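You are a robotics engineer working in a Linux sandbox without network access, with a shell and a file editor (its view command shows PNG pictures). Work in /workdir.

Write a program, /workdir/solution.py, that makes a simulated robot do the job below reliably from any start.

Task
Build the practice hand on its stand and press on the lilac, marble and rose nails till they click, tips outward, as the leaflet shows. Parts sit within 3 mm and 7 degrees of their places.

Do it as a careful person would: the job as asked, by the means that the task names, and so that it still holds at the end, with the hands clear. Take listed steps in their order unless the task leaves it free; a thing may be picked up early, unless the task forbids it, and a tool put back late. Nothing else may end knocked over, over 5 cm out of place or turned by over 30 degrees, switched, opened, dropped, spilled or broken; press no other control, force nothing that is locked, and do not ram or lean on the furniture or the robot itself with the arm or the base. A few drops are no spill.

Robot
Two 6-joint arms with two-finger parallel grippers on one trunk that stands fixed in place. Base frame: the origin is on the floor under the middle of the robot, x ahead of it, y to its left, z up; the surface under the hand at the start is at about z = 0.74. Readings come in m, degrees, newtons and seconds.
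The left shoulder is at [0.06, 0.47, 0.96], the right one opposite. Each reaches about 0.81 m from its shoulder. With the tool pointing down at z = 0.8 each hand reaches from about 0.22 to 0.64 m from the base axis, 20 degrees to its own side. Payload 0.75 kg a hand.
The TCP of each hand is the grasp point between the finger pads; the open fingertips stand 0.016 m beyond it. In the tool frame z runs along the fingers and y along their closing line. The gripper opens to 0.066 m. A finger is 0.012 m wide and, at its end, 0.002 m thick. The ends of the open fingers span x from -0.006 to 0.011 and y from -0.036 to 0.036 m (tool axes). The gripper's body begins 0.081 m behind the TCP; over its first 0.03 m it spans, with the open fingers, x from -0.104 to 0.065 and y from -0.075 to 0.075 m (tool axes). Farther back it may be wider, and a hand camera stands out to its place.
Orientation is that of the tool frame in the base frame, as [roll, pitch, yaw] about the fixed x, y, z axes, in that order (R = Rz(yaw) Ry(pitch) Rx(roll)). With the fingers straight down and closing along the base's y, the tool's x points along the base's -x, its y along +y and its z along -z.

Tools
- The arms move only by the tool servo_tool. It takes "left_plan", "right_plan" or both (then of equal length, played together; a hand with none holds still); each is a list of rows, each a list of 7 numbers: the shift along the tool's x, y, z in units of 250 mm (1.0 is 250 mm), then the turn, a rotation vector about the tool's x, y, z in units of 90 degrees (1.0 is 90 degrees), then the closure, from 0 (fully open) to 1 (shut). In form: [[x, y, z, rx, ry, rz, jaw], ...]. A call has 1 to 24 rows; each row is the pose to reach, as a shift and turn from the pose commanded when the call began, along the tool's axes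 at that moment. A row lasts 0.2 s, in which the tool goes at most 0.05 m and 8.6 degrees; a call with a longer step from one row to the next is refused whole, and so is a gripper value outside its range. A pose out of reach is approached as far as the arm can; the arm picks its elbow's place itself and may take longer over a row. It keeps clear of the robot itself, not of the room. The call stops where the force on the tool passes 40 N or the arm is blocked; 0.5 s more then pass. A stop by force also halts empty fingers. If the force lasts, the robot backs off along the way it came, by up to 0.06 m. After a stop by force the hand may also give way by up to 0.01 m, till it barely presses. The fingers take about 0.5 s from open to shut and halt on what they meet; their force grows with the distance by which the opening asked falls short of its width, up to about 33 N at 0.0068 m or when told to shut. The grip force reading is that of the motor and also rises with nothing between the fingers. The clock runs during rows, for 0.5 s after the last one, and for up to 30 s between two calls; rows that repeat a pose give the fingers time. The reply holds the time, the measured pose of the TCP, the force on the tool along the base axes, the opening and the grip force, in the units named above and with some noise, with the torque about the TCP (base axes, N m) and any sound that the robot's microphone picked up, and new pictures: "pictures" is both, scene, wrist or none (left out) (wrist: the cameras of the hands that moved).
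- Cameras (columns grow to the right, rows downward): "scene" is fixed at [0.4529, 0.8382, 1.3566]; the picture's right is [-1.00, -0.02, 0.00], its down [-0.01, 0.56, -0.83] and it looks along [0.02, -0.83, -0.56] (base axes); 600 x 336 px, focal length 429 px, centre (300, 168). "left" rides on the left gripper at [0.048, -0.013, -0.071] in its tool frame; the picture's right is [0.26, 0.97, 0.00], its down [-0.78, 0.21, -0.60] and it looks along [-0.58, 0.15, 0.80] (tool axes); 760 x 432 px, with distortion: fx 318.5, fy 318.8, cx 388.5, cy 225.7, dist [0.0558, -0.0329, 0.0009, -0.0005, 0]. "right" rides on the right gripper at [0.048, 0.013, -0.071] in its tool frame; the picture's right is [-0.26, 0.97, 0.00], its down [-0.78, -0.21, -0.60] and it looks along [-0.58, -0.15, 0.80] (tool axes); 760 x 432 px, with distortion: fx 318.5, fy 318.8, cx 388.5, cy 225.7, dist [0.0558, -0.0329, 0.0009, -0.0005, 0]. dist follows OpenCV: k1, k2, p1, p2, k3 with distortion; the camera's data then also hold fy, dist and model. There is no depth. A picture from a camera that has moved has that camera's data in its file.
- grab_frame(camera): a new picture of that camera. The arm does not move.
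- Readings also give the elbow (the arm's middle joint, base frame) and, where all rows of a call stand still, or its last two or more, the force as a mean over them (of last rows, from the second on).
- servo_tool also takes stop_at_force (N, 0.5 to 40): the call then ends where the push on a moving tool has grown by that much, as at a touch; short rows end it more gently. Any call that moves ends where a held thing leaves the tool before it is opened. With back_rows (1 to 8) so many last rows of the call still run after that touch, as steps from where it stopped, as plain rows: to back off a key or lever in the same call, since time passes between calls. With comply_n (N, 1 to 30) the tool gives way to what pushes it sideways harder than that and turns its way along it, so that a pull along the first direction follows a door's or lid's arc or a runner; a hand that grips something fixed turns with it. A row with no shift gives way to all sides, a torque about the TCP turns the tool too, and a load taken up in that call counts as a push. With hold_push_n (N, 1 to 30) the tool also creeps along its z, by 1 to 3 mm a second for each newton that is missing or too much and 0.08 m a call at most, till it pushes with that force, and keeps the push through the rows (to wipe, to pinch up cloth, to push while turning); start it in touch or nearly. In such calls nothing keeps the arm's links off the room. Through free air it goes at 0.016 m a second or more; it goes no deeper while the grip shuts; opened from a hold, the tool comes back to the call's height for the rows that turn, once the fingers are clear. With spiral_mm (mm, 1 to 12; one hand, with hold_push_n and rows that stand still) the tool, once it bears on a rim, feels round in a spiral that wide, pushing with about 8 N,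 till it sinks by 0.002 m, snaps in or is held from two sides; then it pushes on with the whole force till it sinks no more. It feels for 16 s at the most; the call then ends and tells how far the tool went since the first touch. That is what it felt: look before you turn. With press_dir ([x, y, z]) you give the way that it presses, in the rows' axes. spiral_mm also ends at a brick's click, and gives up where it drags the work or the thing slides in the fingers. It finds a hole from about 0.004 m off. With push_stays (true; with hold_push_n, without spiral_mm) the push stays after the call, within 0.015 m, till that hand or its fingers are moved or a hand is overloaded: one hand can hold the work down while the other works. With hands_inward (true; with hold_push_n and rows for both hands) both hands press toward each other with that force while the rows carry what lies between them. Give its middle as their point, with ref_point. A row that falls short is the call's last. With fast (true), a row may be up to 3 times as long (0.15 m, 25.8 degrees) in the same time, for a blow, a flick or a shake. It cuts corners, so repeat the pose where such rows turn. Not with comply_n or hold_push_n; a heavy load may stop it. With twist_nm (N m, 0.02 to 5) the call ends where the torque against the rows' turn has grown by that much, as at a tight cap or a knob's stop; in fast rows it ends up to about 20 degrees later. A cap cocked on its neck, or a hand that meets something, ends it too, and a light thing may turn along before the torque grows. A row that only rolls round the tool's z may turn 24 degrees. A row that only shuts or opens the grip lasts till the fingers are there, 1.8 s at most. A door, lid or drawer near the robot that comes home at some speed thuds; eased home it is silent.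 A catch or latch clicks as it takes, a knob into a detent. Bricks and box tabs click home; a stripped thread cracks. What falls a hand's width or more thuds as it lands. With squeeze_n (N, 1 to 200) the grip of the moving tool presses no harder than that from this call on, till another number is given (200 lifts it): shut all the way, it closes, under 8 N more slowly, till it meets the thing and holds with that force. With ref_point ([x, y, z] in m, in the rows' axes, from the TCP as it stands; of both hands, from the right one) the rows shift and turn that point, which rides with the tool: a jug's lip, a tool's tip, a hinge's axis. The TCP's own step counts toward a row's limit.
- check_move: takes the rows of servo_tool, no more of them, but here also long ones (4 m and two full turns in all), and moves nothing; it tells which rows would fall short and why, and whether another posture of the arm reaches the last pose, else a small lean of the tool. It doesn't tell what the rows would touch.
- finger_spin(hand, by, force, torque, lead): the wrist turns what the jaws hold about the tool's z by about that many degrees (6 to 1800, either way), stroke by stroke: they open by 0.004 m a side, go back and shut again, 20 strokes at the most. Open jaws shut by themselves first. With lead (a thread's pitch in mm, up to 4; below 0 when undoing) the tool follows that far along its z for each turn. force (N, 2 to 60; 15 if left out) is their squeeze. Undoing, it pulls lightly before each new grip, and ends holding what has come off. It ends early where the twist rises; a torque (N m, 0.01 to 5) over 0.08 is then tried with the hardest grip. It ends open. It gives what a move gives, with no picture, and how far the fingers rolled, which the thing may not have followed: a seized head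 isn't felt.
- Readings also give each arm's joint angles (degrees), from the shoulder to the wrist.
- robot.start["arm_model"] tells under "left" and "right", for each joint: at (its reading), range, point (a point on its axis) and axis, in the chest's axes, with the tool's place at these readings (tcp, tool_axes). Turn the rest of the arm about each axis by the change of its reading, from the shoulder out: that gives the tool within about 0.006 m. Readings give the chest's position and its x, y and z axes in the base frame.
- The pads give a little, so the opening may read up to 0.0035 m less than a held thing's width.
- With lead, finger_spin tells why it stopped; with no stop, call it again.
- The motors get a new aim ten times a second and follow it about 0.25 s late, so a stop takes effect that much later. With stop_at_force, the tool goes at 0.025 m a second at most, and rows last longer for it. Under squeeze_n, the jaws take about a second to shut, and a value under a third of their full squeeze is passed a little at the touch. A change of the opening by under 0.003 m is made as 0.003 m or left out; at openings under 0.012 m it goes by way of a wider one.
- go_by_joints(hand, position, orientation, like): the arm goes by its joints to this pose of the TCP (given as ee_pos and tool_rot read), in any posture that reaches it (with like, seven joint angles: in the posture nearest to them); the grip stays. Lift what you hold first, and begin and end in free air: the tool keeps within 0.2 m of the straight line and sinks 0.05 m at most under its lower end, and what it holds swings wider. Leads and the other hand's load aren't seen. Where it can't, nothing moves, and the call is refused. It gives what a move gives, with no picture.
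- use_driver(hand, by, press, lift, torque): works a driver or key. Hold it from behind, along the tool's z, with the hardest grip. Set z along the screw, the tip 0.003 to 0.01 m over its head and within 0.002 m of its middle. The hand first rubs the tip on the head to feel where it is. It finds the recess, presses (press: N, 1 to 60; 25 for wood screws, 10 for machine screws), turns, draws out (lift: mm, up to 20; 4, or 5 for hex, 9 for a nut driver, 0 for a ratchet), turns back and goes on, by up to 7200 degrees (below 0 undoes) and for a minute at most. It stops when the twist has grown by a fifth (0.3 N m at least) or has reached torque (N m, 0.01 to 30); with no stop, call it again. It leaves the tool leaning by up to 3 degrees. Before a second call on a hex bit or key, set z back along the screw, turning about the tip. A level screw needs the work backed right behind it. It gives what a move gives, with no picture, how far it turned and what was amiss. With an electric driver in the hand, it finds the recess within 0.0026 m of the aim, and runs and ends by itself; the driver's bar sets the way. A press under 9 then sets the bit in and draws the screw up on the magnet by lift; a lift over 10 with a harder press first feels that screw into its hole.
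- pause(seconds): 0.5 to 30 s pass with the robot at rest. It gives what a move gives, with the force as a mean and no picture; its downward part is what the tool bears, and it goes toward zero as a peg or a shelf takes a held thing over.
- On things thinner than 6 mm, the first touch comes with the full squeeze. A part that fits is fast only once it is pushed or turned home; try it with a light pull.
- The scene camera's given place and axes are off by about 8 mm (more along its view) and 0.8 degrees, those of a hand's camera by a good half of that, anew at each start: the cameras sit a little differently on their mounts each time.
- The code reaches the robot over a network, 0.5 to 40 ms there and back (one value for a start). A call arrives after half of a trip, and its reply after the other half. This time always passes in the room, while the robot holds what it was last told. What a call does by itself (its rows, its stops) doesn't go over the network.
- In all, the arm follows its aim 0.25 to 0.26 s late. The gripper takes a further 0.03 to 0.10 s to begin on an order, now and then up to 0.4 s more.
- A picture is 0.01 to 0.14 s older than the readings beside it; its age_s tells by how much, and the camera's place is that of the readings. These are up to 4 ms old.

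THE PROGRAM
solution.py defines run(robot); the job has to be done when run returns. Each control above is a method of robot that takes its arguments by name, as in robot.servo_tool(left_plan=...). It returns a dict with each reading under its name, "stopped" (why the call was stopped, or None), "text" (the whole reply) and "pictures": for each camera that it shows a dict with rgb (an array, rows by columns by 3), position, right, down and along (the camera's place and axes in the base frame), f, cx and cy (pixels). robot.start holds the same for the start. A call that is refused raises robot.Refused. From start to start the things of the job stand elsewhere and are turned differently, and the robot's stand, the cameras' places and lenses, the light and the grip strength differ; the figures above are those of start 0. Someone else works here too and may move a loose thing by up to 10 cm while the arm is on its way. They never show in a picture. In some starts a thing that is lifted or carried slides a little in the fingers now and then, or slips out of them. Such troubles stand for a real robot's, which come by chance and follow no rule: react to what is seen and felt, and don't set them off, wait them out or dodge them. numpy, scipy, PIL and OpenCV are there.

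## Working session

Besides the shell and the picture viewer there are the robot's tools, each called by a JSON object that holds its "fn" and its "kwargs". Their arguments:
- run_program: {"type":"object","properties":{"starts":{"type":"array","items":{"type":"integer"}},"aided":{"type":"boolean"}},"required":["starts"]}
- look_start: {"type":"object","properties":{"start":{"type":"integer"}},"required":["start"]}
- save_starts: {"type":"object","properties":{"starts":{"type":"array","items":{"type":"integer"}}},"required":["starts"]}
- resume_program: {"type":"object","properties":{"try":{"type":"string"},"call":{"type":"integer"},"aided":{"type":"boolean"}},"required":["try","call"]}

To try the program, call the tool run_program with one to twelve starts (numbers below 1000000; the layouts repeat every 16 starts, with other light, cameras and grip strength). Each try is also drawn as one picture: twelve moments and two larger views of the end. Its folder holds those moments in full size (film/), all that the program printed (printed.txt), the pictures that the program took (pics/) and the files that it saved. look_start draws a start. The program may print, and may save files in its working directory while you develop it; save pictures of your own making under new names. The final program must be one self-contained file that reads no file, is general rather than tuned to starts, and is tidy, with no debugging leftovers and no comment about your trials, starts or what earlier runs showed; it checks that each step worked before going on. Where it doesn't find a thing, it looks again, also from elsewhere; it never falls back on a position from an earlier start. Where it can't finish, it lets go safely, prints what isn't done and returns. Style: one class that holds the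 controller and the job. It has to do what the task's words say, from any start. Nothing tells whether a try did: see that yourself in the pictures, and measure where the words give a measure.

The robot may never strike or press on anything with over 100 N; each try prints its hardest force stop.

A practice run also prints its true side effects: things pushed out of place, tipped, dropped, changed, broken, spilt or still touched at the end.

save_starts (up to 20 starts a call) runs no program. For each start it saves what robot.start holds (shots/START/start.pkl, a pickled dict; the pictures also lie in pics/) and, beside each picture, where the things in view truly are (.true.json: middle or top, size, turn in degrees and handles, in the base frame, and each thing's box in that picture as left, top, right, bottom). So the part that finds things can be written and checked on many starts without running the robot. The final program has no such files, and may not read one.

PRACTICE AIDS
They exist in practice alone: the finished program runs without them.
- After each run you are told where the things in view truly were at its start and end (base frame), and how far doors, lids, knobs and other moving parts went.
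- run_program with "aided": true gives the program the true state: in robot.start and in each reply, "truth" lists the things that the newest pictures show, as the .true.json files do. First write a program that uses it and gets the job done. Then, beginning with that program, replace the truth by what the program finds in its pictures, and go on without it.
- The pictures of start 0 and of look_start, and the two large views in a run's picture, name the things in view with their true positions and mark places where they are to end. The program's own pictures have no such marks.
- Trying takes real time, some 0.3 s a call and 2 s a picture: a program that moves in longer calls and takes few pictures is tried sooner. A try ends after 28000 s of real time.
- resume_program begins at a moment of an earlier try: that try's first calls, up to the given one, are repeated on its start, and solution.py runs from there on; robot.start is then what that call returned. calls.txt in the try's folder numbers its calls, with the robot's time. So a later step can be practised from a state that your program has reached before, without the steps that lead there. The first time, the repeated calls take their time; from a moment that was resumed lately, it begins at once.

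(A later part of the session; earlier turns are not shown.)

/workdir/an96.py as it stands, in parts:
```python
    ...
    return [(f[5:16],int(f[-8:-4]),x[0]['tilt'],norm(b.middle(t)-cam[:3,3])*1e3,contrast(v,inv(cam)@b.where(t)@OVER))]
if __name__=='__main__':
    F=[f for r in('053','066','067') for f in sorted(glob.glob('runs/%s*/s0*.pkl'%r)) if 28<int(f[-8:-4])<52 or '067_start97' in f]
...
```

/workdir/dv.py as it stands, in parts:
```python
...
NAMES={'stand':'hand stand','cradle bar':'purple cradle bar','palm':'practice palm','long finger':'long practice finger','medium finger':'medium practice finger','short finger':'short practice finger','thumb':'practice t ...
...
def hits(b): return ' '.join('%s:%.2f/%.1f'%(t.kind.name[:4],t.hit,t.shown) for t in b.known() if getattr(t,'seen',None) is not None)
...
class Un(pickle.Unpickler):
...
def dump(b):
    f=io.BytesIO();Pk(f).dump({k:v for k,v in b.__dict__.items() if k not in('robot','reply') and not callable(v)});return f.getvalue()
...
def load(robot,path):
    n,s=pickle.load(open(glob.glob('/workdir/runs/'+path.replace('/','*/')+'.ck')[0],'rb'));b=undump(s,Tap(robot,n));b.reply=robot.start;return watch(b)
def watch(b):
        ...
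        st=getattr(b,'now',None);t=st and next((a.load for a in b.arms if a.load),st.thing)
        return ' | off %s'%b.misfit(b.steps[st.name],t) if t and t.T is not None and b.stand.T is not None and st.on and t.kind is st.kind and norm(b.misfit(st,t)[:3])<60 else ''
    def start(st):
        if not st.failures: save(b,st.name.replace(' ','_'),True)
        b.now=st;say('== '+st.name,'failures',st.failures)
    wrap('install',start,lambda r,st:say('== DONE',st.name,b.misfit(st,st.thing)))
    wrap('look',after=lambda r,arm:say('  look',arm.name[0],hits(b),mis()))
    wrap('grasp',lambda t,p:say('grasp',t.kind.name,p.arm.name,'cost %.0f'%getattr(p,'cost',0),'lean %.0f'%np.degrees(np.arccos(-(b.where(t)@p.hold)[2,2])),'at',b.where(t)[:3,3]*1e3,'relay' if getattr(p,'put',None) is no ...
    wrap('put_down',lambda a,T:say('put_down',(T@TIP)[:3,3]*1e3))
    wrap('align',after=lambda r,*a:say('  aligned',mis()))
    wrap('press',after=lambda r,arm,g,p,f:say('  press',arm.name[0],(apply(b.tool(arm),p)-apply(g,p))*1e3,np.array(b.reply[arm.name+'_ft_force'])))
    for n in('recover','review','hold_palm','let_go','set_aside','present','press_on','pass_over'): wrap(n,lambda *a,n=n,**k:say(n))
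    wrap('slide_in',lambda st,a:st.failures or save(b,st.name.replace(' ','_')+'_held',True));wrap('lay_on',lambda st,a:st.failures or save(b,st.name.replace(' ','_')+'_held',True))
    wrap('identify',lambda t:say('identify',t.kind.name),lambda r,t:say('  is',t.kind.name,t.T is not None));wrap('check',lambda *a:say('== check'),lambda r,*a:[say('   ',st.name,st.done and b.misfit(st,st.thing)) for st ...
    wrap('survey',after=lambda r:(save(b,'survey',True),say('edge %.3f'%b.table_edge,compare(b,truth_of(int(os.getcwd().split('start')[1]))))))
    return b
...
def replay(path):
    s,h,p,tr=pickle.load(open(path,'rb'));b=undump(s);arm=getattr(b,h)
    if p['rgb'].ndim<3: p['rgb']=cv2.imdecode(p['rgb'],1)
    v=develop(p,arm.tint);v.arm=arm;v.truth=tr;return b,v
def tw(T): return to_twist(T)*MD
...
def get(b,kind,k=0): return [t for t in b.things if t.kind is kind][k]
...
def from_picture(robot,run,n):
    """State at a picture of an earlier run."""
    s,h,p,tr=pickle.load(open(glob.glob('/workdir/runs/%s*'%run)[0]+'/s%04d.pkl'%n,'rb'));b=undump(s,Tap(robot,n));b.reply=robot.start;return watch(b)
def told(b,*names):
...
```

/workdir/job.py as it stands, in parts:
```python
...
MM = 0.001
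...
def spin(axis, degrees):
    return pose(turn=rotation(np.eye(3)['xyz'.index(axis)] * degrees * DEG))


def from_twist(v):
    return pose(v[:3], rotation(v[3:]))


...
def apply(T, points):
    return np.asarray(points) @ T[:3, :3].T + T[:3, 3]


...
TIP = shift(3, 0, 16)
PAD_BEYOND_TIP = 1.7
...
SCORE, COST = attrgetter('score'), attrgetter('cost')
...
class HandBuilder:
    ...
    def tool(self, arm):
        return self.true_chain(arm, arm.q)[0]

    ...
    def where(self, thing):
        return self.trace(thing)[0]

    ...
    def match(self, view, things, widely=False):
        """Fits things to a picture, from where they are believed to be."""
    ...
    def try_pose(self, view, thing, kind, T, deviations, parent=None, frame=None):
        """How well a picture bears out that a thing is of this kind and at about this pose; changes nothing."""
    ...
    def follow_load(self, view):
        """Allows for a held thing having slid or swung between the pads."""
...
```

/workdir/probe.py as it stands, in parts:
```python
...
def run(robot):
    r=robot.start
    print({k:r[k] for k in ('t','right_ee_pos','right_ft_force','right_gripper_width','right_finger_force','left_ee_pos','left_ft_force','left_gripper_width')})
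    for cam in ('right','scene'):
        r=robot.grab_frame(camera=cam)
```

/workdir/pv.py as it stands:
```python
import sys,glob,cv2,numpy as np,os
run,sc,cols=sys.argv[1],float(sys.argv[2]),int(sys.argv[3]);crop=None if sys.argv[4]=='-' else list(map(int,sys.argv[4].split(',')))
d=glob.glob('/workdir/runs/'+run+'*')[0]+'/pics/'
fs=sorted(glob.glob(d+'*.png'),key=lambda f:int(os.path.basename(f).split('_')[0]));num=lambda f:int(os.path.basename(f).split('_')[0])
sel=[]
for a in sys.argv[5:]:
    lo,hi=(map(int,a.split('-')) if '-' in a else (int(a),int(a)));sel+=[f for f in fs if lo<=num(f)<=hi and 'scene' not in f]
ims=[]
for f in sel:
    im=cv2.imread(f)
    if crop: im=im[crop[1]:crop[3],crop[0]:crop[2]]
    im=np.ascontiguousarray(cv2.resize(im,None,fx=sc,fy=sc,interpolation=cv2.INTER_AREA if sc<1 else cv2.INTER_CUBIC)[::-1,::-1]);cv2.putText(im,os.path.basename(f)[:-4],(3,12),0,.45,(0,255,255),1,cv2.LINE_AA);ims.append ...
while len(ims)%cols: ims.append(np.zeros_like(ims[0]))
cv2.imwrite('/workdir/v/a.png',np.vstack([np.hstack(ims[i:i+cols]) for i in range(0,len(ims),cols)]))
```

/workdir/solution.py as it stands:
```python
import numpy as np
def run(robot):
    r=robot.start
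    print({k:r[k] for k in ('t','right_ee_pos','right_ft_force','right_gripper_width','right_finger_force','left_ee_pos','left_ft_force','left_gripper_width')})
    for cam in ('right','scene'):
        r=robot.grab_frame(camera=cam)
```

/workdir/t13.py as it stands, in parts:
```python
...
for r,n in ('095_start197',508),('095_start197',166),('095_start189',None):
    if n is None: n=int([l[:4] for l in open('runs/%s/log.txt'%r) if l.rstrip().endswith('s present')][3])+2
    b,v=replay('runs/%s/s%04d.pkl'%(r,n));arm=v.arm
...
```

```bash
cd /workdir && cat > an17.py <<'E'
from dv import *
from multiprocessing import Pool
def one(run):
    ns=[];on=False;nail=False
    for l in open(run+'/log.txt'):
        if '== ' in l and 'failures' in l: nail='nail' in l
        if ' present' in l: on=nail
        if 'let_go' in l or '!!' in l: on=False
        if on and ' look ' in l: ns.append(int(l.split()[0]))
    o=[]
    for n in ns:
        b,v=replay(run+'/s%04d.pkl'%n);t=v.arm.load
        if not t: continue
        T0=t.T.copy();h0=t.hit;rec={}
        ti=b.try_instead
        def spy(view,thing,hit,poses,play,frame=None):
            best=max((b.try_pose(view,thing,thing.kind,T,play,thing.parent,frame) for T in poses),key=SCORE);rec.update(hit=hit,best=best.score,shown=best.shown,d=tw(inv(T0)@best.fitted))
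        b.try_instead=spy;b.follow_load(v);f=b.match(v,[t])
        tr=[x for x in v.truth or [] if x['name']==t.kind.name];c=apply(b.where(t),t.kind.body.centre)
        x=min(tr,key=lambda x:norm(c-x['centre'])) if tr else None
        rel=apply(inv(b.tool(v.arm)),x['centre'])*1e3 if x else None
        o.append(dict(run=run[5:],n=n,kind=t.kind.name,h0=h0,h=f.hits[0],sh=f.rims[0].shown,rec=rec,rel=rel,tilt=x and x['tilt'],d=tw(from_twist(f.twists[0]))))
    return o
if __name__=='__main__':
    R=sorted(glob.glob('runs/09[3-6]_*'))
    with Pool(2) as p: O=p.map(one,R,1)
    pickle.dump(O,open('follow.pkl','wb'))
    print(sum(map(len,O)))
    for o in O:
        for a,e in zip([None]+o,o):
            r=e['rec']
            if r and r['best']>max(r['hit']+.08,.58):
                print(e['run'],e['n'],e['kind'][:5],'h0 %.2f h %.2f/%.2f best %.2f/%.2f'%(e['h0'],r['hit'],e['sh'],r['best'],r['shown']),r['d'],'true move',(e['rel']-a['rel']) if a and a['rel'] is not None and e['rel'] is not None and e['n']-a['n']<15 else None,a and a['tilt'],e['tilt'])
E
time python an17.py
```

```text
1145
093_start150 729 lilac h0 0.71 h 0.62/0.54 best 0.74/0.45 [-0.1 -2.5  1.6 -1.  -0.1 -0.2] true move [-0.3  0.4  0.5] 2 2
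093_start163 626 lilac h0 0.72 h 0.60/0.47 best 0.68/0.49 [-0.1  1.4 -2.9  9.2  0.1 -0.2] true move [-0.9  0.3 -0.5] 1 1
093_start168 717 lilac h0 0.85 h 0.70/0.48 best 0.82/0.45 [-0.3 -0.4  1.2 -4.9 -0.3 -0.6] true move [-0.8 -4.   0.5] 2 2
093_start168 725 lilac h0 0.68 h 0.62/0.42 best 0.73/0.37 [ 0.6 -1.   0.8  0.9  0.   0.6] true move [-0.1 -1.   0.6] 5 5
093_start168 732 lilac h0 0.82 h 0.67/0.31 best 0.79/0.28 [ 0.2 -1.2  2.  -7.1  0.   0.5] true move [ 0.6  1.1 -0.3] 5 2
093_start220 583 lilac h0 0.74 h 0.61/0.48 best 0.71/0.41 [-0.4 -1.7  2.7 -5.2 -0.1 -0.5] true move [-0.2  0.3  0.8] 2 1
094_start175 684 lilac h0 0.80 h 0.71/0.40 best 0.80/0.41 [-0.1 -1.3  2.1 -5.2 -0.2 -0.3] true move [ 1.5  0.4 -0.3] 2 2
094_start177 702 lilac h0 0.72 h 0.52/0.45 best 0.66/0.42 [-0.3 -0.1  0.5 -1.7 -0.2 -0.5] true move [-0.1 -0.5  0.5] 3 3
094_start177 774 rose  h0 0.85 h 0.40/0.67 best 0.79/0.65 [-0.   0.5  0.6 -9.3 -0.3  0.2] true move [-0.9 -0.8 -0.1] 2 8
094_start179 682 lilac h0 0.82 h 0.52/0.40 best 0.60/0.39 [-0.3  0.4 -0.  -1.7 -0.1 -0.5] true move [-0.2 -0.5 -0.1] 3 3
094_start184 531 lilac h0 0.84 h 0.71/0.52 best 0.82/0.46 [-0.  -0.9 -0.2 -4.4 -0.2 -0.3] true move [ 2.3 -0.8  0.6] 1 4
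095_start185 631 lilac h0 0.78 h 0.65/0.34 best 0.80/0.30 [ 0.2  1.5 -2.1  6.5  0.1  0.3] true move [ 0.4 -0.9 -0.2] 1 1
095_start185 723 lilac h0 0.82 h 0.69/0.24 best 0.84/0.24 [ 0.2 -2.   1.8  0.6 -0.1 -0.2] true move [-0.3 -0.2 -0.4] 3 3
095_start187 645 lilac h0 0.73 h 0.59/0.46 best 0.67/0.42 [ 0.3  0.2 -1.   3.3 -0.   0.2] true move [ 0.3 -0.3 -0.7] 1 1
095_start189 697 lilac h0 0.82 h 0.71/0.65 best 0.81/0.63 [-0.6  1.7 -2.   0.  -0.3 -1.2] true move None 1 2
095_start189 701 lilac h0 0.81 h 0.65/0.40 best 0.77/0.32 [ 0.4 -1.3  2.  -2.4 -0.2 -0.1] true move [-0.5 -1.   0.4] 0 0
095_start189 703 lilac h0 0.80 h 0.64/0.41 best 0.74/0.38 [ 0.4  0.3 -1.2  6.1  0.1  0.3] true move [-0.7  0.6  0.3] 0 1
095_start191 726 lilac h0 0.67 h 0.59/0.41 best 0.78/0.35 [ 0.2  1.  -1.5  5.2  0.   0. ] true move [ 0.7 -0.4 -0.4] 2 2
095_start193 413 marbl h0 0.79 h 0.52/0.67 best 0.61/0.65 [ 0.6  1.7 -1.3  0.8  0.6  1.2] true move [-0.1 -1.1  0.3] 1 17
096_start195 790 rose  h0 0.81 h 0.66/0.67 best 0.79/0.66 [ 0.2  0.8 -0.4 -4.6  0.1  0.3] true move [-0.1  0.1 -0.7] 2 4
096_start202 579 lilac h0 0.79 h 0.61/0.47 best 0.69/0.47 [-0.1 -0.2 -0.2 -2.8  0.3  0.4] true move [-0.3 -0.5  0.4] 1 1
096_start203 643 lilac h0 0.80 h 0.68/0.41 best 0.79/0.41 [-0.2  0.1  0.3 -3.1 -0.2 -0.2] true move [-1.9 -1.7  0. ] 3 3
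096_start203 647 lilac h0 0.74 h 0.65/0.36 best 0.77/0.31 [ 0.1  2.4 -3.9 12.   0.1  0.2] true move [-0.7 -0.6  0.7] 3 4
096_start205 706 lilac h0 0.85 h 0.62/0.42 best 0.77/0.40 [-0.5  1.4 -1.5 -0.4 -0.2 -0.6] true move [ 5.9  3.5 -0.4] 3 3
096_start207 692 lilac h0 0.68 h 0.48/0.51 best 0.67/0.53 [-0.2 -1.5  1.8 -6.7  0.1 -0.1] true move [ 0.4 -0.3  0. ] 1 3
096_start207 800 lilac h0 0.81 h 0.71/0.45 best 0.80/0.40 [-0.4  1.4 -1.8 -0.  -0.  -0.3] true move [ 1.   1.5 -0.8] 0 1
096_start207 809 lilac h0 0.72 h 0.58/0.47 best 0.67/0.45 [ 0.5 -0.4  0.3  1.3 -0.1  0.6] true move [ 0.4 -0.3 -0.9] 1 1
096_start207 850 lilac h0 0.74 h 0.63/0.32 best 0.78/0.26 [-0.   1.8 -3.   8.8  0.   0.5] true move [ 0.2 -0.5  0.7] 2 2
096_start207 856 lilac h0 0.70 h 0.56/0.49 best 0.65/0.38 [ -0.2   2.    0.  -11.9   0.1  -0.3] true move [-0.8  0.5 -1. ] 7 8
096_start207 933 rose  h0 0.79 h 0.49/0.68 best 0.82/0.67 [-0.   0.3  0.6 -7.   0.2 -0.1] true move [-0.6  0.1  0. ] 2 6
096_start207 939 rose  h0 0.82 h 0.65/0.67 best 0.78/0.66 [-0.1  0.5  0.1 -3.6  0.1 -0.3] true move [-0.2  0.1 -0.4] 6 2
real	1m45.307s
user	3m16.837s
sys	0m3.112s
```

```bash
cd /workdir && python pv.py 097_start218 2.6 4 300,140,450,330 725-737 && cp v/a.png v/b.png && ls runs/097_start218/pics/*.png | xargs -n1 basename | sort -n | awk -F_ '$1>290 && $1<645' | tr '\n' ' ' | sed 's/_right.png/r/g; s/_left.png/l/g'
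```

```text
293l 296r 299r 301r 320r 322r 328l 330l 339l 341l 343l 351l 353l 358l 361r 364r 372r 374r 376r 383r 386r 391r 393r 396r 399r 401r 404r 407r 410r 413r 415r 418r 422r 426r 428r 439r 441r 443r 446r 452r 454r 456l 470r 488r 490r 514r 516r 518r 521r 524r 530l 532l 536l 546l 548l 550l 552l 559l 562l 565r 579l 600r 602r 612r 614r 616r 621r 628r 630r 632l 
```

View /workdir/v/b.png

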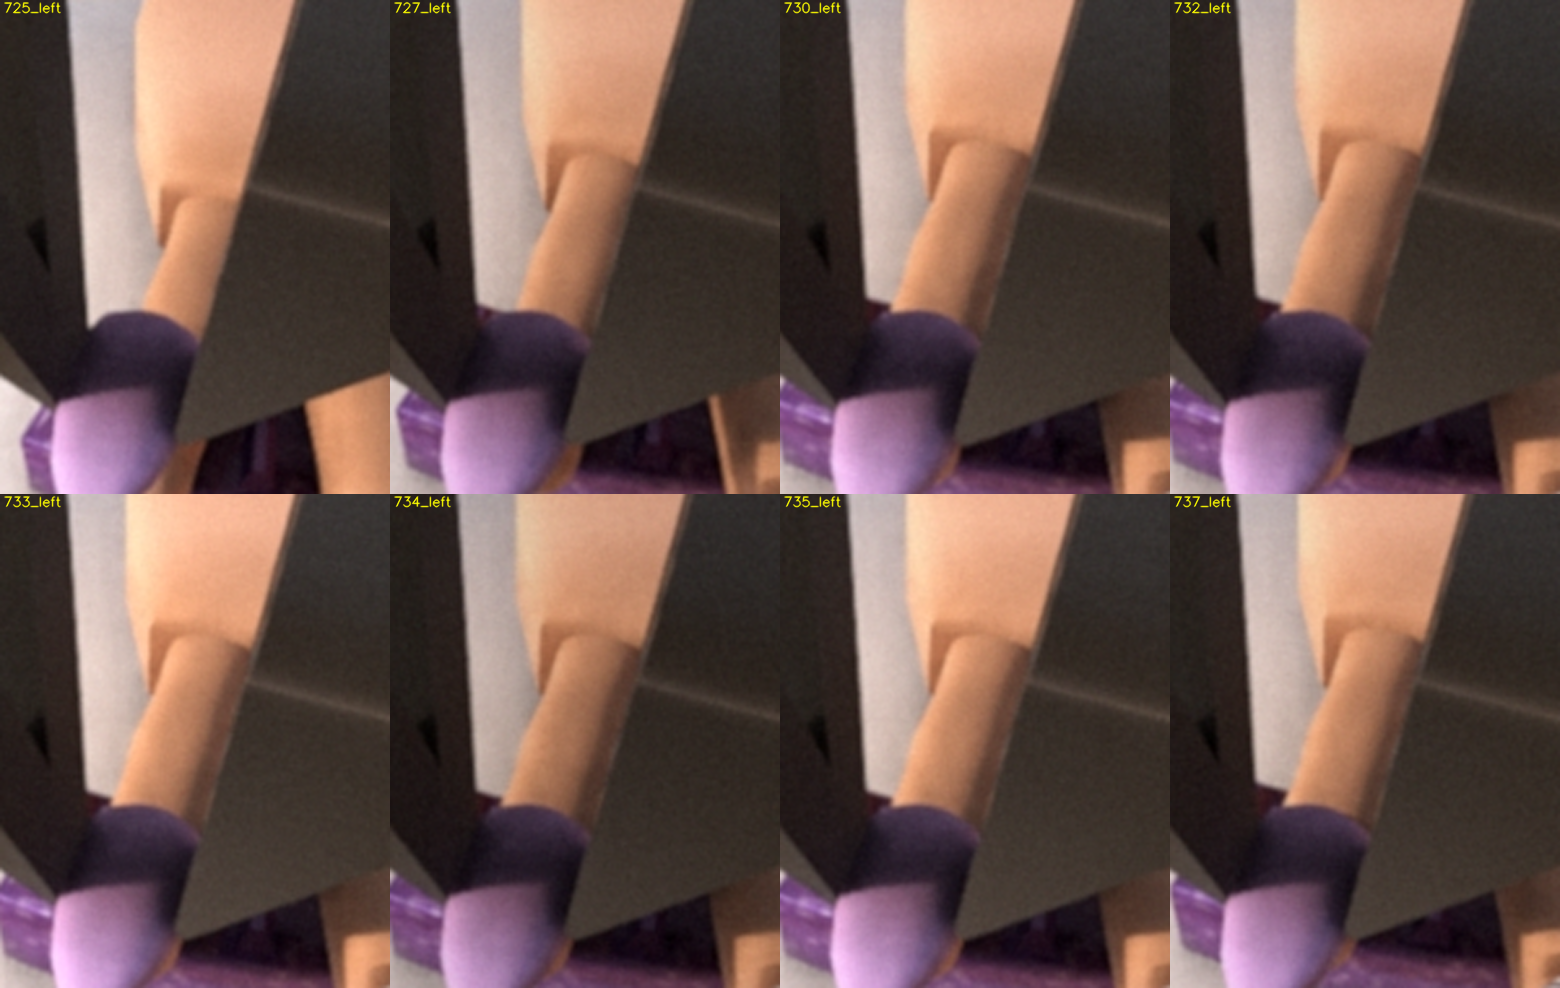

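```bash
cd /workdir && sed -n '660,712p' runs/097_start218/calls.txt | awk '{printf "%s(%.1f) ", $1,$2-p; p=$2}'; echo; python - <<'E'
import json,glob,numpy as np
for n in (725,727,730,732,733,734,735,737,743):
    d=json.load(open(glob.glob('/workdir/runs/097_start218/pics/%d_left.json'%n)[0]));R=np.c_[d['right'],d['down'],d['along']]
    C=np.array([[0.26,0.97,0],[-0.78,0.21,-0.6],[-0.58,0.15,0.8]]).T;Rt=R@C.T;p=np.array(d['position'])-Rt@[.048,-.013,-.071]
    print(n,((p+Rt@[.003,0,.016])*1e3).round(1),Rt[:,2].round(2),Rt[:,0].round(2))
E
grep -n "TOUCH =" src/*.py
```

```text
660(1400.9) 661(1.3) 662(1.8) 663(0.7) 664(5.0) 665(0.8) 666(2.1) 667(0.7) 668(2.2) 669(1.5) 670(0.7) 671(1.1) 672(1.1) 673(1.2) 674(1.2) 675(2.0) 676(0.7) 677(1.7) 678(1.2) 679(0.9) 680(1.7) 681(1.0) 682(0.7) 683(4.7) 684(0.7) 685(2.4) 686(0.7) 687(3.4) 688(0.7) 689(3.9) 690(0.7) 691(5.0) 692(0.7) 693(4.9) 694(2.3) 695(0.7) 696(6.2) 697(4.7) 698(0.7) 699(5.1) 700(4.5) 701(3.9) 702(0.7) 703(5.3) 704(4.5) 705(2.9) 706(0.7) 707(8.4) 708(4.5) 709(2.1) 710(0.8) 711(2.6) 712(0.7) 
725 [360.6 131.4 800.7] [ 0.09 -0.05 -0.99] [-0.95  0.31 -0.11]
727 [362.3 130.5 789.5] [ 0.09 -0.05 -0.99] [-0.95  0.31 -0.11]
730 [363.7 129.  785.3] [ 0.1  -0.06 -0.99] [-0.95  0.31 -0.12]
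732 [363.6 129.  785.3] [ 0.1  -0.06 -0.99] [-0.95  0.31 -0.12]
733 [363.6 129.1 785.3] [ 0.1  -0.06 -0.99] [-0.95  0.31 -0.12]
734 [363.5 129.1 785.4] [ 0.1  -0.06 -0.99] [-0.95  0.31 -0.12]
735 [363.5 129.1 785.4] [ 0.1  -0.06 -0.99] [-0.95  0.31 -0.12]
737 [362.1 130.3 785.6] [ 0.09 -0.05 -0.99] [-0.95  0.32 -0.11]
743 [362.3 129.  799.8] [ 0.09 -0.06 -0.99] [-0.95  0.32 -0.11]
src/c_head.py:10:TOUCH = 7
```

```bash
cd /workdir && cat > probe.py <<'E'
import numpy as np
def run(robot):
    r=robot.start
    print({k:r[k] for k in ('t','left_ee_pos','left_ft_force','left_gripper_width','left_finger_force')})
    r=robot.grab_frame(camera='left')
    print([(t['name'],t['centre'],t['yaw'],t['tilt']) for t in r['truth'] if 'short' in t['name'] or 'lilac' in t['name']])
E
cp probe.py solution.py
```

```text
(no output)
```

{"fn": "resume_program", "kwargs": {"try": "097_start218", "call": 678, "aided": true}}

```text
start 218: the program ran to its end; ended at 1428 s after 1 calls; force stops 0; side effects: none; picture: runs/100_start218/film.png
truly, at the start (base frame, m): hand stand middle [0.443, 0.072, 0.759], turned -90.0 degrees; purple cradle bar middle [0.283, 0.195, 0.754], turned 81.0 degrees; practice palm middle [0.467, 0.245, 0.758], turned 2.0 degrees; long practice finger middle [0.409, -0.076, 0.754], turned -110.0 degrees; practice thumb middle [0.446, -0.13, 0.755], turned -90.0 degrees; medium practice finger middle [0.44, -0.172, 0.754], turned 93.0 degrees; short practice finger middle [0.445, -0.21, 0.754], turned -90.0 degrees; medium practice finger middle [0.437, -0.25, 0.754], turned -90.0 degrees; marble nail middle [0.322, -0.09, 0.76], turned -90.0 degrees; lilac nail middle [0.322, -0.13, 0.76], turned -90.0 degrees; rose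 nail middle [0.322, -0.17, 0.76], turned -90.0 degrees; marble nail middle [0.322, -0.21, 0.76], turned -90.0 degrees; lilac nail middle [0.322, -0.25, 0.76], turned -90.0 degrees; palm board middle [0.41, 0.275, 0.743], turned -90.0 degrees; finger board middle [0.395, -0.17, 0.749], turned -90.0 degrees; leaflet middle [0.741, 0.113, 0.873], turned -98.0 degrees
truly, at the end (base frame, m): hand stand middle [0.444, 0.072, 0.759], turned -90.0 degrees; purple cradle bar middle [0.378, 0.081, 0.76], turned -90.0 degrees; practice palm middle [0.471, 0.076, 0.776], turned -90.0 degrees; long practice finger middle [0.373, 0.067, 0.775], turned -84.0 degrees; practice thumb middle [0.441, 0.02, 0.775], turned -38.0 degrees; medium practice finger middle [0.385, 0.04, 0.775], turned -69.0 degrees; short practice finger middle [0.384, 0.122, 0.775], turned -109.0 degrees; medium practice finger middle [0.379, 0.095, 0.775], turned -96.0 degrees; marble nail middle [0.326, 0.062, 0.78], turned -83.0 degrees; lilac nail middle [0.346, 0.025, 0.78], turned -70.0 degrees; rose nail middle [0.322, -0.17, 0.76], turned -90.0 degrees; marble nail middle [0.337, 0.1, 0.78], turned -95.0 degrees; lilac nail middle [0.328, 0.139, 0.742], turned -130.0 degrees; palm board middle [0.41, 0.275, 0.743], turned -90.0 degrees; finger board middle [0.395, -0.17, 0.749], turned -90.0 degrees; leaflet middle [0.741, 0.113, 0.873], turned -98.0 degrees
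{'t': 1427.9, 'left_ee_pos': [0.3628, 0.1293, 0.802], 'left_ft_force': [-1.5, 1.1, -0.7], 'left_gripper_width': 0.0175, 'left_finger_force': 0.1}
[('short practice finger', [0.384, 0.122, 0.775], -109.0, 0), ('lilac nail', [0.346, 0.025, 0.78], -70.0, 0), ('lilac nail', [0.328, 0.139, 0.742], -130.0, 0)]
```

```bash
cd /workdir && cat > probe.py <<'E'
import numpy as np
MODE=open('/workdir/mode.txt').read().strip()
def run(robot):
    def go(jaw,n,**k):
        r=robot.servo_tool(left_plan=[[0,0,0,0,0,0,jaw]]*n,pictures='wrist',**k)
        print(jaw,k,r['t'],r['left_gripper_width'],r['left_finger_force'],r['left_ft_force'],[(t['name'][:5],t['centre'],t['yaw'],t['tilt']) for t in r['truth'] if 'short' in t['name'] or 'lilac' in t['name'] and t['centre'][1]>.08]);return r
    print(robot.start['left_gripper_width'],robot.start['left_finger_force'])
    r=go(1.,4,squeeze_n=2)
    jaw=1-(r['left_gripper_width']*1e3+4)/66
    go(jaw,1,**({'squeeze_n':200} if MODE=='a' else {}))
    go(jaw,1)
    go(1-25/66,1,squeeze_n=200)
E
echo a > mode.txt; cp probe.py solution.py
```

```text
(no output)
```

{"fn": "resume_program", "kwargs": {"try": "097_start218", "call": 676, "aided": true}}

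```text
start 218: the program ran to its end; ended at 1429 s after 4 calls; force stops 0; side effects: none; picture: runs/101_start218/film.png
truly, at the start (base frame, m): hand stand middle [0.443, 0.072, 0.759], turned -90.0 degrees; purple cradle bar middle [0.283, 0.195, 0.754], turned 81.0 degrees; practice palm middle [0.467, 0.245, 0.758], turned 2.0 degrees; long practice finger middle [0.409, -0.076, 0.754], turned -110.0 degrees; practice thumb middle [0.446, -0.13, 0.755], turned -90.0 degrees; medium practice finger middle [0.44, -0.172, 0.754], turned 93.0 degrees; short practice finger middle [0.445, -0.21, 0.754], turned -90.0 degrees; medium practice finger middle [0.437, -0.25, 0.754], turned -90.0 degrees; marble nail middle [0.322, -0.09, 0.76], turned -90.0 degrees; lilac nail middle [0.322, -0.13, 0.76], turned -90.0 degrees; rose nail middle [0.322, -0.17, 0.76], turned -90.0 degrees; marble nail middle [0.322, -0.21, 0.76], turned -90.0 degrees; lilac nail middle [0.322, -0.25, 0.76], turned -90.0 degrees; palm board middle [0.41, 0.275, 0.743], turned -90.0 degrees; finger board middle [0.395, -0.17, 0.749], turned -90.0 degrees; leaflet middle [0.741, 0.113, 0.873], turned -98.0 degrees
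truly, at the end (base frame, m): hand stand middle [0.444, 0.072, 0.759], turned -90.0 degrees; purple cradle bar middle [0.378, 0.081, 0.76], turned -90.0 degrees; practice palm middle [0.471, 0.076, 0.776], turned -90.0 degrees; long practice finger middle [0.373, 0.067, 0.775], turned -84.0 degrees; practice thumb middle [0.441, 0.02, 0.775], turned -38.0 degrees; medium practice finger middle [0.385, 0.04, 0.775], turned -69.0 degrees; short practice finger middle [0.388, 0.121, 0.775], turned -109.0 degrees; medium practice finger middle [0.379, 0.095, 0.775], turned -96.0 degrees; marble nail middle [0.326, 0.062, 0.78], turned -83.0 degrees; lilac nail middle [0.346, 0.025, 0.78], turned -70.0 degrees; rose nail middle [0.322, -0.17, 0.76], turned -90.0 degrees; marble nail middle [0.337, 0.1, 0.78], turned -95.0 degrees; lilac nail middle [0.356, 0.132, 0.782], turned -110.0 degrees; palm board middle [0.41, 0.275, 0.743], turned -90.0 degrees; finger board middle [0.395, -0.17, 0.749], turned -90.0 degrees; leaflet middle [0.741, 0.113, 0.873], turned -98.0 degrees
0.0132 8.2
1.0 {'squeeze_n': 2} 1426.3 0.0135 4.4 [-0.2, 1.2, -0.6] [('short', [0.393, 0.12, 0.775], -110.0, 0), ('lilac', [0.359, 0.132, 0.786], -110.0, 2)]
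0.7348484848484849 {'squeeze_n': 200} 1427.2 0.0175 0.1 [-0.9, 0.2, -0.4] [('short', [0.388, 0.121, 0.775], -109.0, 0), ('lilac', [0.356, 0.132, 0.782], -110.0, 0)]
0.7348484848484849 {} 1428.0 0.0175 0.1 [-0.4, 0.1, -1.1] [('short', [0.388, 0.121, 0.775], -109.0, 0), ('lilac', [0.356, 0.132, 0.782], -110.0, 0)]
0.6212121212121212 {'squeeze_n': 200} 1428.7 0.0255 0.1 [0.2, -0.6, 0.8] [('short', [0.388, 0.121, 0.775], -109.0, 0), ('lilac', [0.356, 0.132, 0.782], -110.0, 0)]
```

```bash
cd /workdir && echo b > mode.txt; cp probe.py solution.py
```

```text
(no output)
```

{"fn": "resume_program", "kwargs": {"try": "097_start218", "call": 676, "aided": true}}

```text
start 218: the program ran to its end; ended at 1429 s after 4 calls; force stops 0; side effects: none; picture: runs/102_start218/film.png
truly, at the start (base frame, m): hand stand middle [0.443, 0.072, 0.759], turned -90.0 degrees; purple cradle bar middle [0.283, 0.195, 0.754], turned 81.0 degrees; practice palm middle [0.467, 0.245, 0.758], turned 2.0 degrees; long practice finger middle [0.409, -0.076, 0.754], turned -110.0 degrees; practice thumb middle [0.446, -0.13, 0.755], turned -90.0 degrees; medium practice finger middle [0.44, -0.172, 0.754], turned 93.0 degrees; short practice finger middle [0.445, -0.21, 0.754], turned -90.0 degrees; medium practice finger middle [0.437, -0.25, 0.754], turned -90.0 degrees; marble nail middle [0.322, -0.09, 0.76], turned -90.0 degrees; lilac nail middle [0.322, -0.13, 0.76], turned -90.0 degrees; rose nail middle [0.322, -0.17, 0.76], turned -90.0 degrees; marble nail middle [0.322, -0.21, 0.76], turned -90.0 degrees; lilac nail middle [0.322, -0.25, 0.76], turned -90.0 degrees; palm board middle [0.41, 0.275, 0.743], turned -90.0 degrees; finger board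 middle [0.395, -0.17, 0.749], turned -90.0 degrees; leaflet middle [0.741, 0.113, 0.873], turned -98.0 degrees
truly, at the end (base frame, m): hand stand middle [0.444, 0.072, 0.759], turned -90.0 degrees; purple cradle bar middle [0.378, 0.081, 0.76], turned -90.0 degrees; practice palm middle [0.471, 0.076, 0.776], turned -90.0 degrees; long practice finger middle [0.373, 0.067, 0.775], turned -84.0 degrees; practice thumb middle [0.441, 0.02, 0.775], turned -38.0 degrees; medium practice finger middle [0.385, 0.04, 0.775], turned -69.0 degrees; short practice finger middle [0.388, 0.121, 0.775], turned -109.0 degrees; medium practice finger middle [0.379, 0.095, 0.775], turned -96.0 degrees; marble nail middle [0.326, 0.062, 0.78], turned -83.0 degrees; lilac nail middle [0.346, 0.025, 0.78], turned -70.0 degrees; rose nail middle [0.322, -0.17, 0.76], turned -90.0 degrees; marble nail middle [0.337, 0.1, 0.78], turned -95.0 degrees; lilac nail middle [0.356, 0.132, 0.782], turned -110.0 degrees; palm board middle [0.41, 0.275, 0.743], turned -90.0 degrees; finger board middle [0.395, -0.17, 0.749], turned -90.0 degrees; leaflet middle [0.741, 0.113, 0.873], turned -98.0 degrees
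0.0132 8.2
1.0 {'squeeze_n': 2} 1426.3 0.0135 4.8 [-0.5, 0.6, -0.7] [('short', [0.393, 0.12, 0.775], -110.0, 0), ('lilac', [0.359, 0.132, 0.786], -110.0, 2)]
0.7348484848484849 {} 1427.2 0.0175 0.0 [-0.3, 0.9, -1.7] [('short', [0.388, 0.121, 0.775], -109.0, 0), ('lilac', [0.356, 0.132, 0.782], -110.0, 0)]
0.7348484848484849 {} 1427.9 0.0175 0.1 [-0.4, 0.1, -1.1] [('short', [0.388, 0.121, 0.775], -109.0, 0), ('lilac', [0.356, 0.132, 0.782], -110.0, 0)]
0.6212121212121212 {'squeeze_n': 200} 1428.7 0.0255 0.1 [0.2, -0.6, 0.8] [('short', [0.388, 0.121, 0.775], -109.0, 0), ('lilac', [0.356, 0.132, 0.782], -110.0, 0)]
```

```bash
cd /workdir; ls runs/102_start218/pics | tail -12; ls runs/102_start218/film; python - <<'E'
import glob,cv2,numpy as np,os
fs=sorted(glob.glob('runs/102_start218/pics/*left.png'),key=lambda f:int(os.path.basename(f).split('_')[0]))[-4:]
ims=[np.ascontiguousarray(cv2.resize(cv2.convertScaleAbs(cv2.imread(f)[110:340,290:470],alpha=1.3),None,fx=2.2,fy=2.2,interpolation=cv2.INTER_CUBIC)[::-1,::-1]) for f in fs]
cv2.imwrite('v/a.png',np.hstack(ims))
E
```

```text
739_left.json
739_left.png
740_left.json
740_left.png
741_left.json
741_left.png
742_left.json
742_left.png
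743_left.json
743_left.png
00_1424s.png
01_1424s.png
02_1424s.png
03_1424s.png
04_1424s.png
05_1424s.png
06_1429s.png
07_1429s.png
08_1429s.png
09_1429s.png
10_1429s.png
11_1429s.png
```

View /workdir/v/a.png

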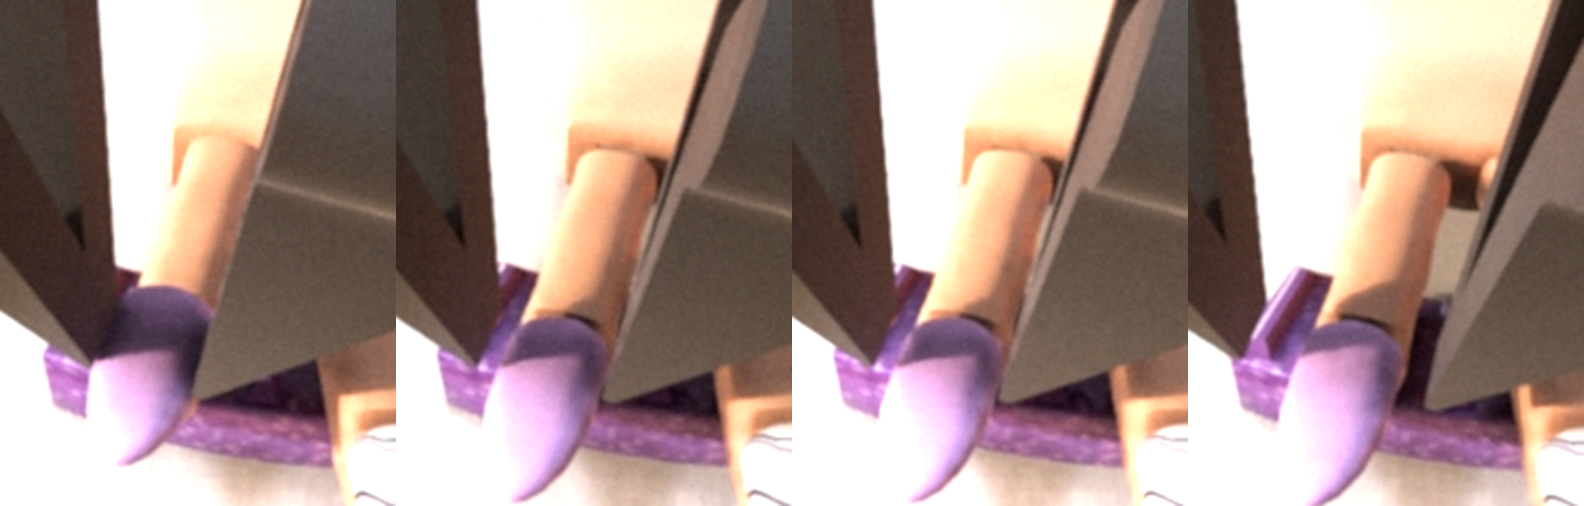

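```bash
cd /workdir && cat > an18.py <<'E'
from dv import *
from multiprocessing import Pool
def one(run):
    L=open(run+'/log.txt').read().split('\n');o=[];name=None;pres=False
    for i,l in enumerate(L):
        if '== ' in l and 'failures' in l: name=l.split('== ')[1].split(' failures')[0]
        if ' present' in l: pres=True
        if 'put_down' in l or '!!' in l: pres=False
        if 'let_go' in l and pres and name and 'nail' in name:
            pres=False
            n0=int(l.split()[0]);n1=next((int(m.split()[0]) for m in L[i:] if ' look ' in m),None)
            try: b,v=replay(run+'/s%04d.pkl'%n0);b1,v1=replay(run+'/s%04d.pkl'%n1)
            except Exception: continue
            st=b.steps[name];f=st.on.thing;t=v.arm.load
            def near(tr,thing):
                c=apply(b.where(thing),thing.kind.body.centre);xs=[x for x in tr if x['name']==NAMES.get(thing.kind.name,thing.kind.name)]
                x=min(xs,key=lambda x:norm(c-x['centre'])) if xs else None
                return x if x and norm(c-x['centre'])<.06 else None
            f0,f1,t0,t1=near(v.truth,f),near(v1.truth,f),near(v.truth,t),near(v1.truth,t)
            if not(f0 and f1 and t0 and t1): continue
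            R=spin('z',f0['yaw'])[:3,:3];seat=apply(st.seat,t.kind.body.centre)-f.kind.body.centre
            rel=lambda a,c:(R.T@(np.array(a['centre'])-c['centre'])-seat)*1e3
            T=inv(t.T);pad=apply(T,[apply(TIP,np.array([x,0,PAD_BEYOND_TIP])*MM) for x in(-5,5)])*1e3
            o.append(dict(run=run[5:],n=n0,name=name,arm=v.arm.name[0],df=R.T@(np.array(f1['centre'])-f0['centre'])*1e3,r0=rel(t0,f0),r1=rel(t1,f1),tilt=t0['tilt'],pad=pad[np.argsort(pad[:,1])][:,1:].ravel()))
    return o
if __name__=='__main__':
    with Pool(2) as p: O=sum(p.map(one,sorted(glob.glob('runs/09[3-6]_*')),1),[])
    pickle.dump(O,open('rel.pkl','wb'));print(len(O))
    for nm in sorted({e['name'] for e in O}):
        E=[e for e in O if e['name']==nm];print(nm,len(E),'r0',np.mean([e['r0'] for e in E],0),np.std([e['r0'] for e in E],0),'r1',np.mean([e['r1'] for e in E],0),np.std([e['r1'] for e in E],0),'pad',np.mean([e['pad'] for e in E],0))
    for e in O:
        if abs(e['df'][1])>1.5 or norm(e['r1'][:2]-[0,-1])>2.3: print(e['run'],e['n'],e['name'],e['arm'],'finger',e['df'],'before',e['r0'],'after',e['r1'],'tilt',e['tilt'],'pad',e['pad'])
E
python an18.py
```

```text
239
index nail 47 r0 [-0.1 -1.2  5.5] [0.7 0.8 0.8] r1 [ 0.1 -1.1  1.9] [0.6 0.6 0. ] pad [ 4.  -2.5 13.   1.2]
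little nail 51 r0 [ 0.2 -2.   6. ] [0.6 1.  1.6] r1 [ 0.1 -1.2  1.9] [0.6 1.  0.3] pad [ 1.  -1.1 10.8  0.5]
middle nail 47 r0 [ 0.2 -1.   5.6] [0.6 0.9 0.8] r1 [-0.  -1.1  1.9] [0.6 0.6 0. ] pad [ 4.6 -2.5 13.2  1.8]
ring nail 47 r0 [-0.1 -1.3  5.5] [0.6 0.7 0.7] r1 [-0.1 -1.   1.9] [0.6 0.5 0. ] pad [ 2.2 -1.7 11.5  0.9]
thumb nail 47 r0 [-0.1 -1.5  5.8] [0.5 0.7 0.8] r1 [ 0.1 -1.2  1.9] [0.6 0.4 0. ] pad [ 3.8 -2.5 12.8  1.3]
093_start163 644 little nail l finger [ 0.7 -1.9  0. ] before [ 0.3 -2.1  9.9] after [ 0.  -1.1  1.9] tilt 4 pad [-0.5  2.   9.5  2.3]
093_start172 465 middle nail r finger [-0.2 -2.   0. ] before [-0.2 -2.4  4.9] after [-0.  -0.4  1.9] tilt 1 pad [-0.   0.9  9.1 -3.1]
094_start180 775 little nail l finger [ 0.5 -5.1  0. ] before [-0.6 -3.   5.9] after [ 1.  -1.5  1.9] tilt 2 pad [ 1.  -0.7 10.6  1.9]
094_start184 402 middle nail r finger [-0.4 -2.   0. ] before [ 0.2 -0.1  5.9] after [-0.9 -0.9  1.9] tilt 1 pad [ 4.5 -3.1 13.6  1.1]
095_start193 422 middle nail r finger [0. 0. 0.] before [-0.1 -3.5  6.9] after [-1.1 -3.4  1.9] tilt 17 pad [ 1.9 -0.6 10.5  4.5]
096_start196 704 index nail r finger [-0.8 -1.8  0. ] before [-0.7 -0.9  3.9] after [ 0.3 -1.3  1.9] tilt 2 pad [ 3.8 -2.8 13.   1.1]
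096_start203 656 little nail l finger [0. 0. 0.] before [-0.2 -4.4 10.9] after [ 0.3 -5.3 -0.1] tilt 6 pad [-1.   3.3  9.   3.2]
096_start207 698 index nail r finger [0. 0. 0.] before [1.2 1.2 4.9] after [2.1 0.9 1.9] tilt 1 pad [ 6.3 -3.2 15.   1.9]
096_start207 809 little nail l finger [0. 0. 0.] before [ 1.  -4.   7.9] after [ 2.  -3.6  1.9] tilt 1 pad [-0.   0.4  9.9  1.7]
```

```bash
cd /workdir && python - <<'E'
import pickle,numpy as np
O=pickle.load(open('rel.pkl','rb'))
y=np.array([e['r0'][1] for e in O]);z=np.array([e['r0'][2] for e in O]);k=np.array([-e['df'][1] for e in O]);y1=np.array([e['r1'][1] for e in O])
for lo,hi in (-9,-2.7),(-2.7,-2),(-2,-1.3),(-1.3,-.6),(-.6,0),(0,9):
    m=(y>=lo)&(y<hi);print('y',lo,hi,m.sum(),'kick>.8',(k[m]>.8).sum(),'>1.5',(k[m]>1.5).sum(),'mean %.2f'%k[m].mean(),'after %.1f'%y1[m].mean())
for lo,hi in (0,4.5),(4.5,5.5),(5.5,6.5),(6.5,19):
    m=(z>=lo)&(z<hi);print('z',lo,hi,m.sum(),'kick>.8',(k[m]>.8).sum(),'>1.5',(k[m]>1.5).sum(),'mean %.2f'%k[m].mean())
E
cat > probe.py <<'E'
import numpy as np
MODE=[float(x) for x in open('/workdir/mode.txt').read().split()]
def run(robot):
    def go(jaw,n,d=(0,0,0),**k):
        r=robot.servo_tool(left_plan=[[*[x/250 for x in d],0,0,0,jaw]]*n,pictures='wrist',**k)
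        print(r['left_ee_pos'],r['left_gripper_width'],r['left_ft_force'],[(t['name'][:5],t['centre'],t['yaw'],t['tilt']) for t in r['truth'] if 'short' in t['name'] or 'lilac' in t['name'] and t['centre'][1]>.08]);return r
    p0=np.array(robot.start['left_ee_pos']);print(p0);want=np.array(MODE)
    R=np.array([[-.95,.32,-.11],[.31,.95,-.02],[.09,-.05,-.99]]);r=robot.start
    for _ in range(8):
        e=want-R@(np.array(r['left_ee_pos'])-p0)*1e3
        if np.abs(e).max()<.5: break
        r=robot.servo_tool(left_plan=[[*(e/250),0,0,0,1.]]*3)
    r=go(1.,4,squeeze_n=2)
    go(1-(r['left_gripper_width']*1e3+4)/66,1,squeeze_n=200)
E
echo "-1.8 0 0" > mode.txt; cp probe.py solution.py
```

```text
y -9 -2.7 17 kick>.8 6 >1.5 1 mean 0.62 after -2.1
y -2.7 -2 53 kick>.8 13 >1.5 2 mean 0.38 after -1.1
y -2 -1.3 68 kick>.8 8 >1.5 0 mean 0.12 after -1.1
y -1.3 -0.6 60 kick>.8 3 >1.5 1 mean 0.06 after -1.1
y -0.6 0 28 kick>.8 1 >1.5 1 mean -0.01 after -1.0
y 0 9 13 kick>.8 1 >1.5 0 mean -0.10 after -0.7
z 0 4.5 16 kick>.8 3 >1.5 1 mean 0.24
z 4.5 5.5 68 kick>.8 7 >1.5 1 mean 0.14
z 5.5 6.5 108 kick>.8 11 >1.5 2 mean 0.16
z 6.5 19 47 kick>.8 11 >1.5 1 mean 0.22
```

{"fn": "resume_program", "kwargs": {"try": "097_start218", "call": 676, "aided": true}}

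```text
start 218: the program ran to its end; ended at 1436 s after 10 calls; force stops 0; side effects: none; picture: runs/103_start218/film.png
truly, at the start (base frame, m): hand stand middle [0.443, 0.072, 0.759], turned -90.0 degrees; purple cradle bar middle [0.283, 0.195, 0.754], turned 81.0 degrees; practice palm middle [0.467, 0.245, 0.758], turned 2.0 degrees; long practice finger middle [0.409, -0.076, 0.754], turned -110.0 degrees; practice thumb middle [0.446, -0.13, 0.755], turned -90.0 degrees; medium practice finger middle [0.44, -0.172, 0.754], turned 93.0 degrees; short practice finger middle [0.445, -0.21, 0.754], turned -90.0 degrees; medium practice finger middle [0.437, -0.25, 0.754], turned -90.0 degrees; marble nail middle [0.322, -0.09, 0.76], turned -90.0 degrees; lilac nail middle [0.322, -0.13, 0.76], turned -90.0 degrees; rose nail middle [0.322, -0.17, 0.76], turned -90.0 degrees; marble nail middle [0.322, -0.21, 0.76], turned -90.0 degrees; lilac nail middle [0.322, -0.25, 0.76], turned -90.0 degrees; palm board middle [0.41, 0.275, 0.743], turned -90.0 degrees; finger board middle [0.395, -0.17, 0.749], turned -90.0 degrees; leaflet middle [0.741, 0.113, 0.873], turned -98.0 degrees
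truly, at the end (base frame, m): hand stand middle [0.444, 0.072, 0.759], turned -90.0 degrees; purple cradle bar middle [0.378, 0.081, 0.76], turned -90.0 degrees; practice palm middle [0.471, 0.076, 0.776], turned -90.0 degrees; long practice finger middle [0.373, 0.067, 0.775], turned -84.0 degrees; practice thumb middle [0.441, 0.02, 0.775], turned -38.0 degrees; medium practice finger middle [0.385, 0.04, 0.775], turned -69.0 degrees; short practice finger middle [0.391, 0.121, 0.775], turned -111.0 degrees; medium practice finger middle [0.379, 0.095, 0.775], turned -96.0 degrees; marble nail middle [0.326, 0.062, 0.78], turned -83.0 degrees; lilac nail middle [0.346, 0.025, 0.78], turned -70.0 degrees; rose nail middle [0.322, -0.17, 0.76], turned -90.0 degrees; marble nail middle [0.337, 0.1, 0.78], turned -95.0 degrees; lilac nail middle [0.359, 0.133, 0.782], turned -110.0 degrees; palm board middle [0.41, 0.275, 0.743], turned -90.0 degrees; finger board middle [0.395, -0.17, 0.749], turned -90.0 degrees; leaflet middle [0.741, 0.113, 0.873], turned -98.0 degrees
[0.3631 0.13   0.8017]
[0.3633, 0.1311, 0.7991] 0.0135 [-0.7, 0.8, 0.1] [('short', [0.391, 0.121, 0.775], -111.0, 0), ('lilac', [0.359, 0.133, 0.783], -110.0, 2)]
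[0.3633, 0.1306, 0.7991] 0.0175 [0.8, -1.5, 0.8] [('short', [0.391, 0.121, 0.775], -111.0, 0), ('lilac', [0.359, 0.133, 0.782], -110.0, 0)]
```

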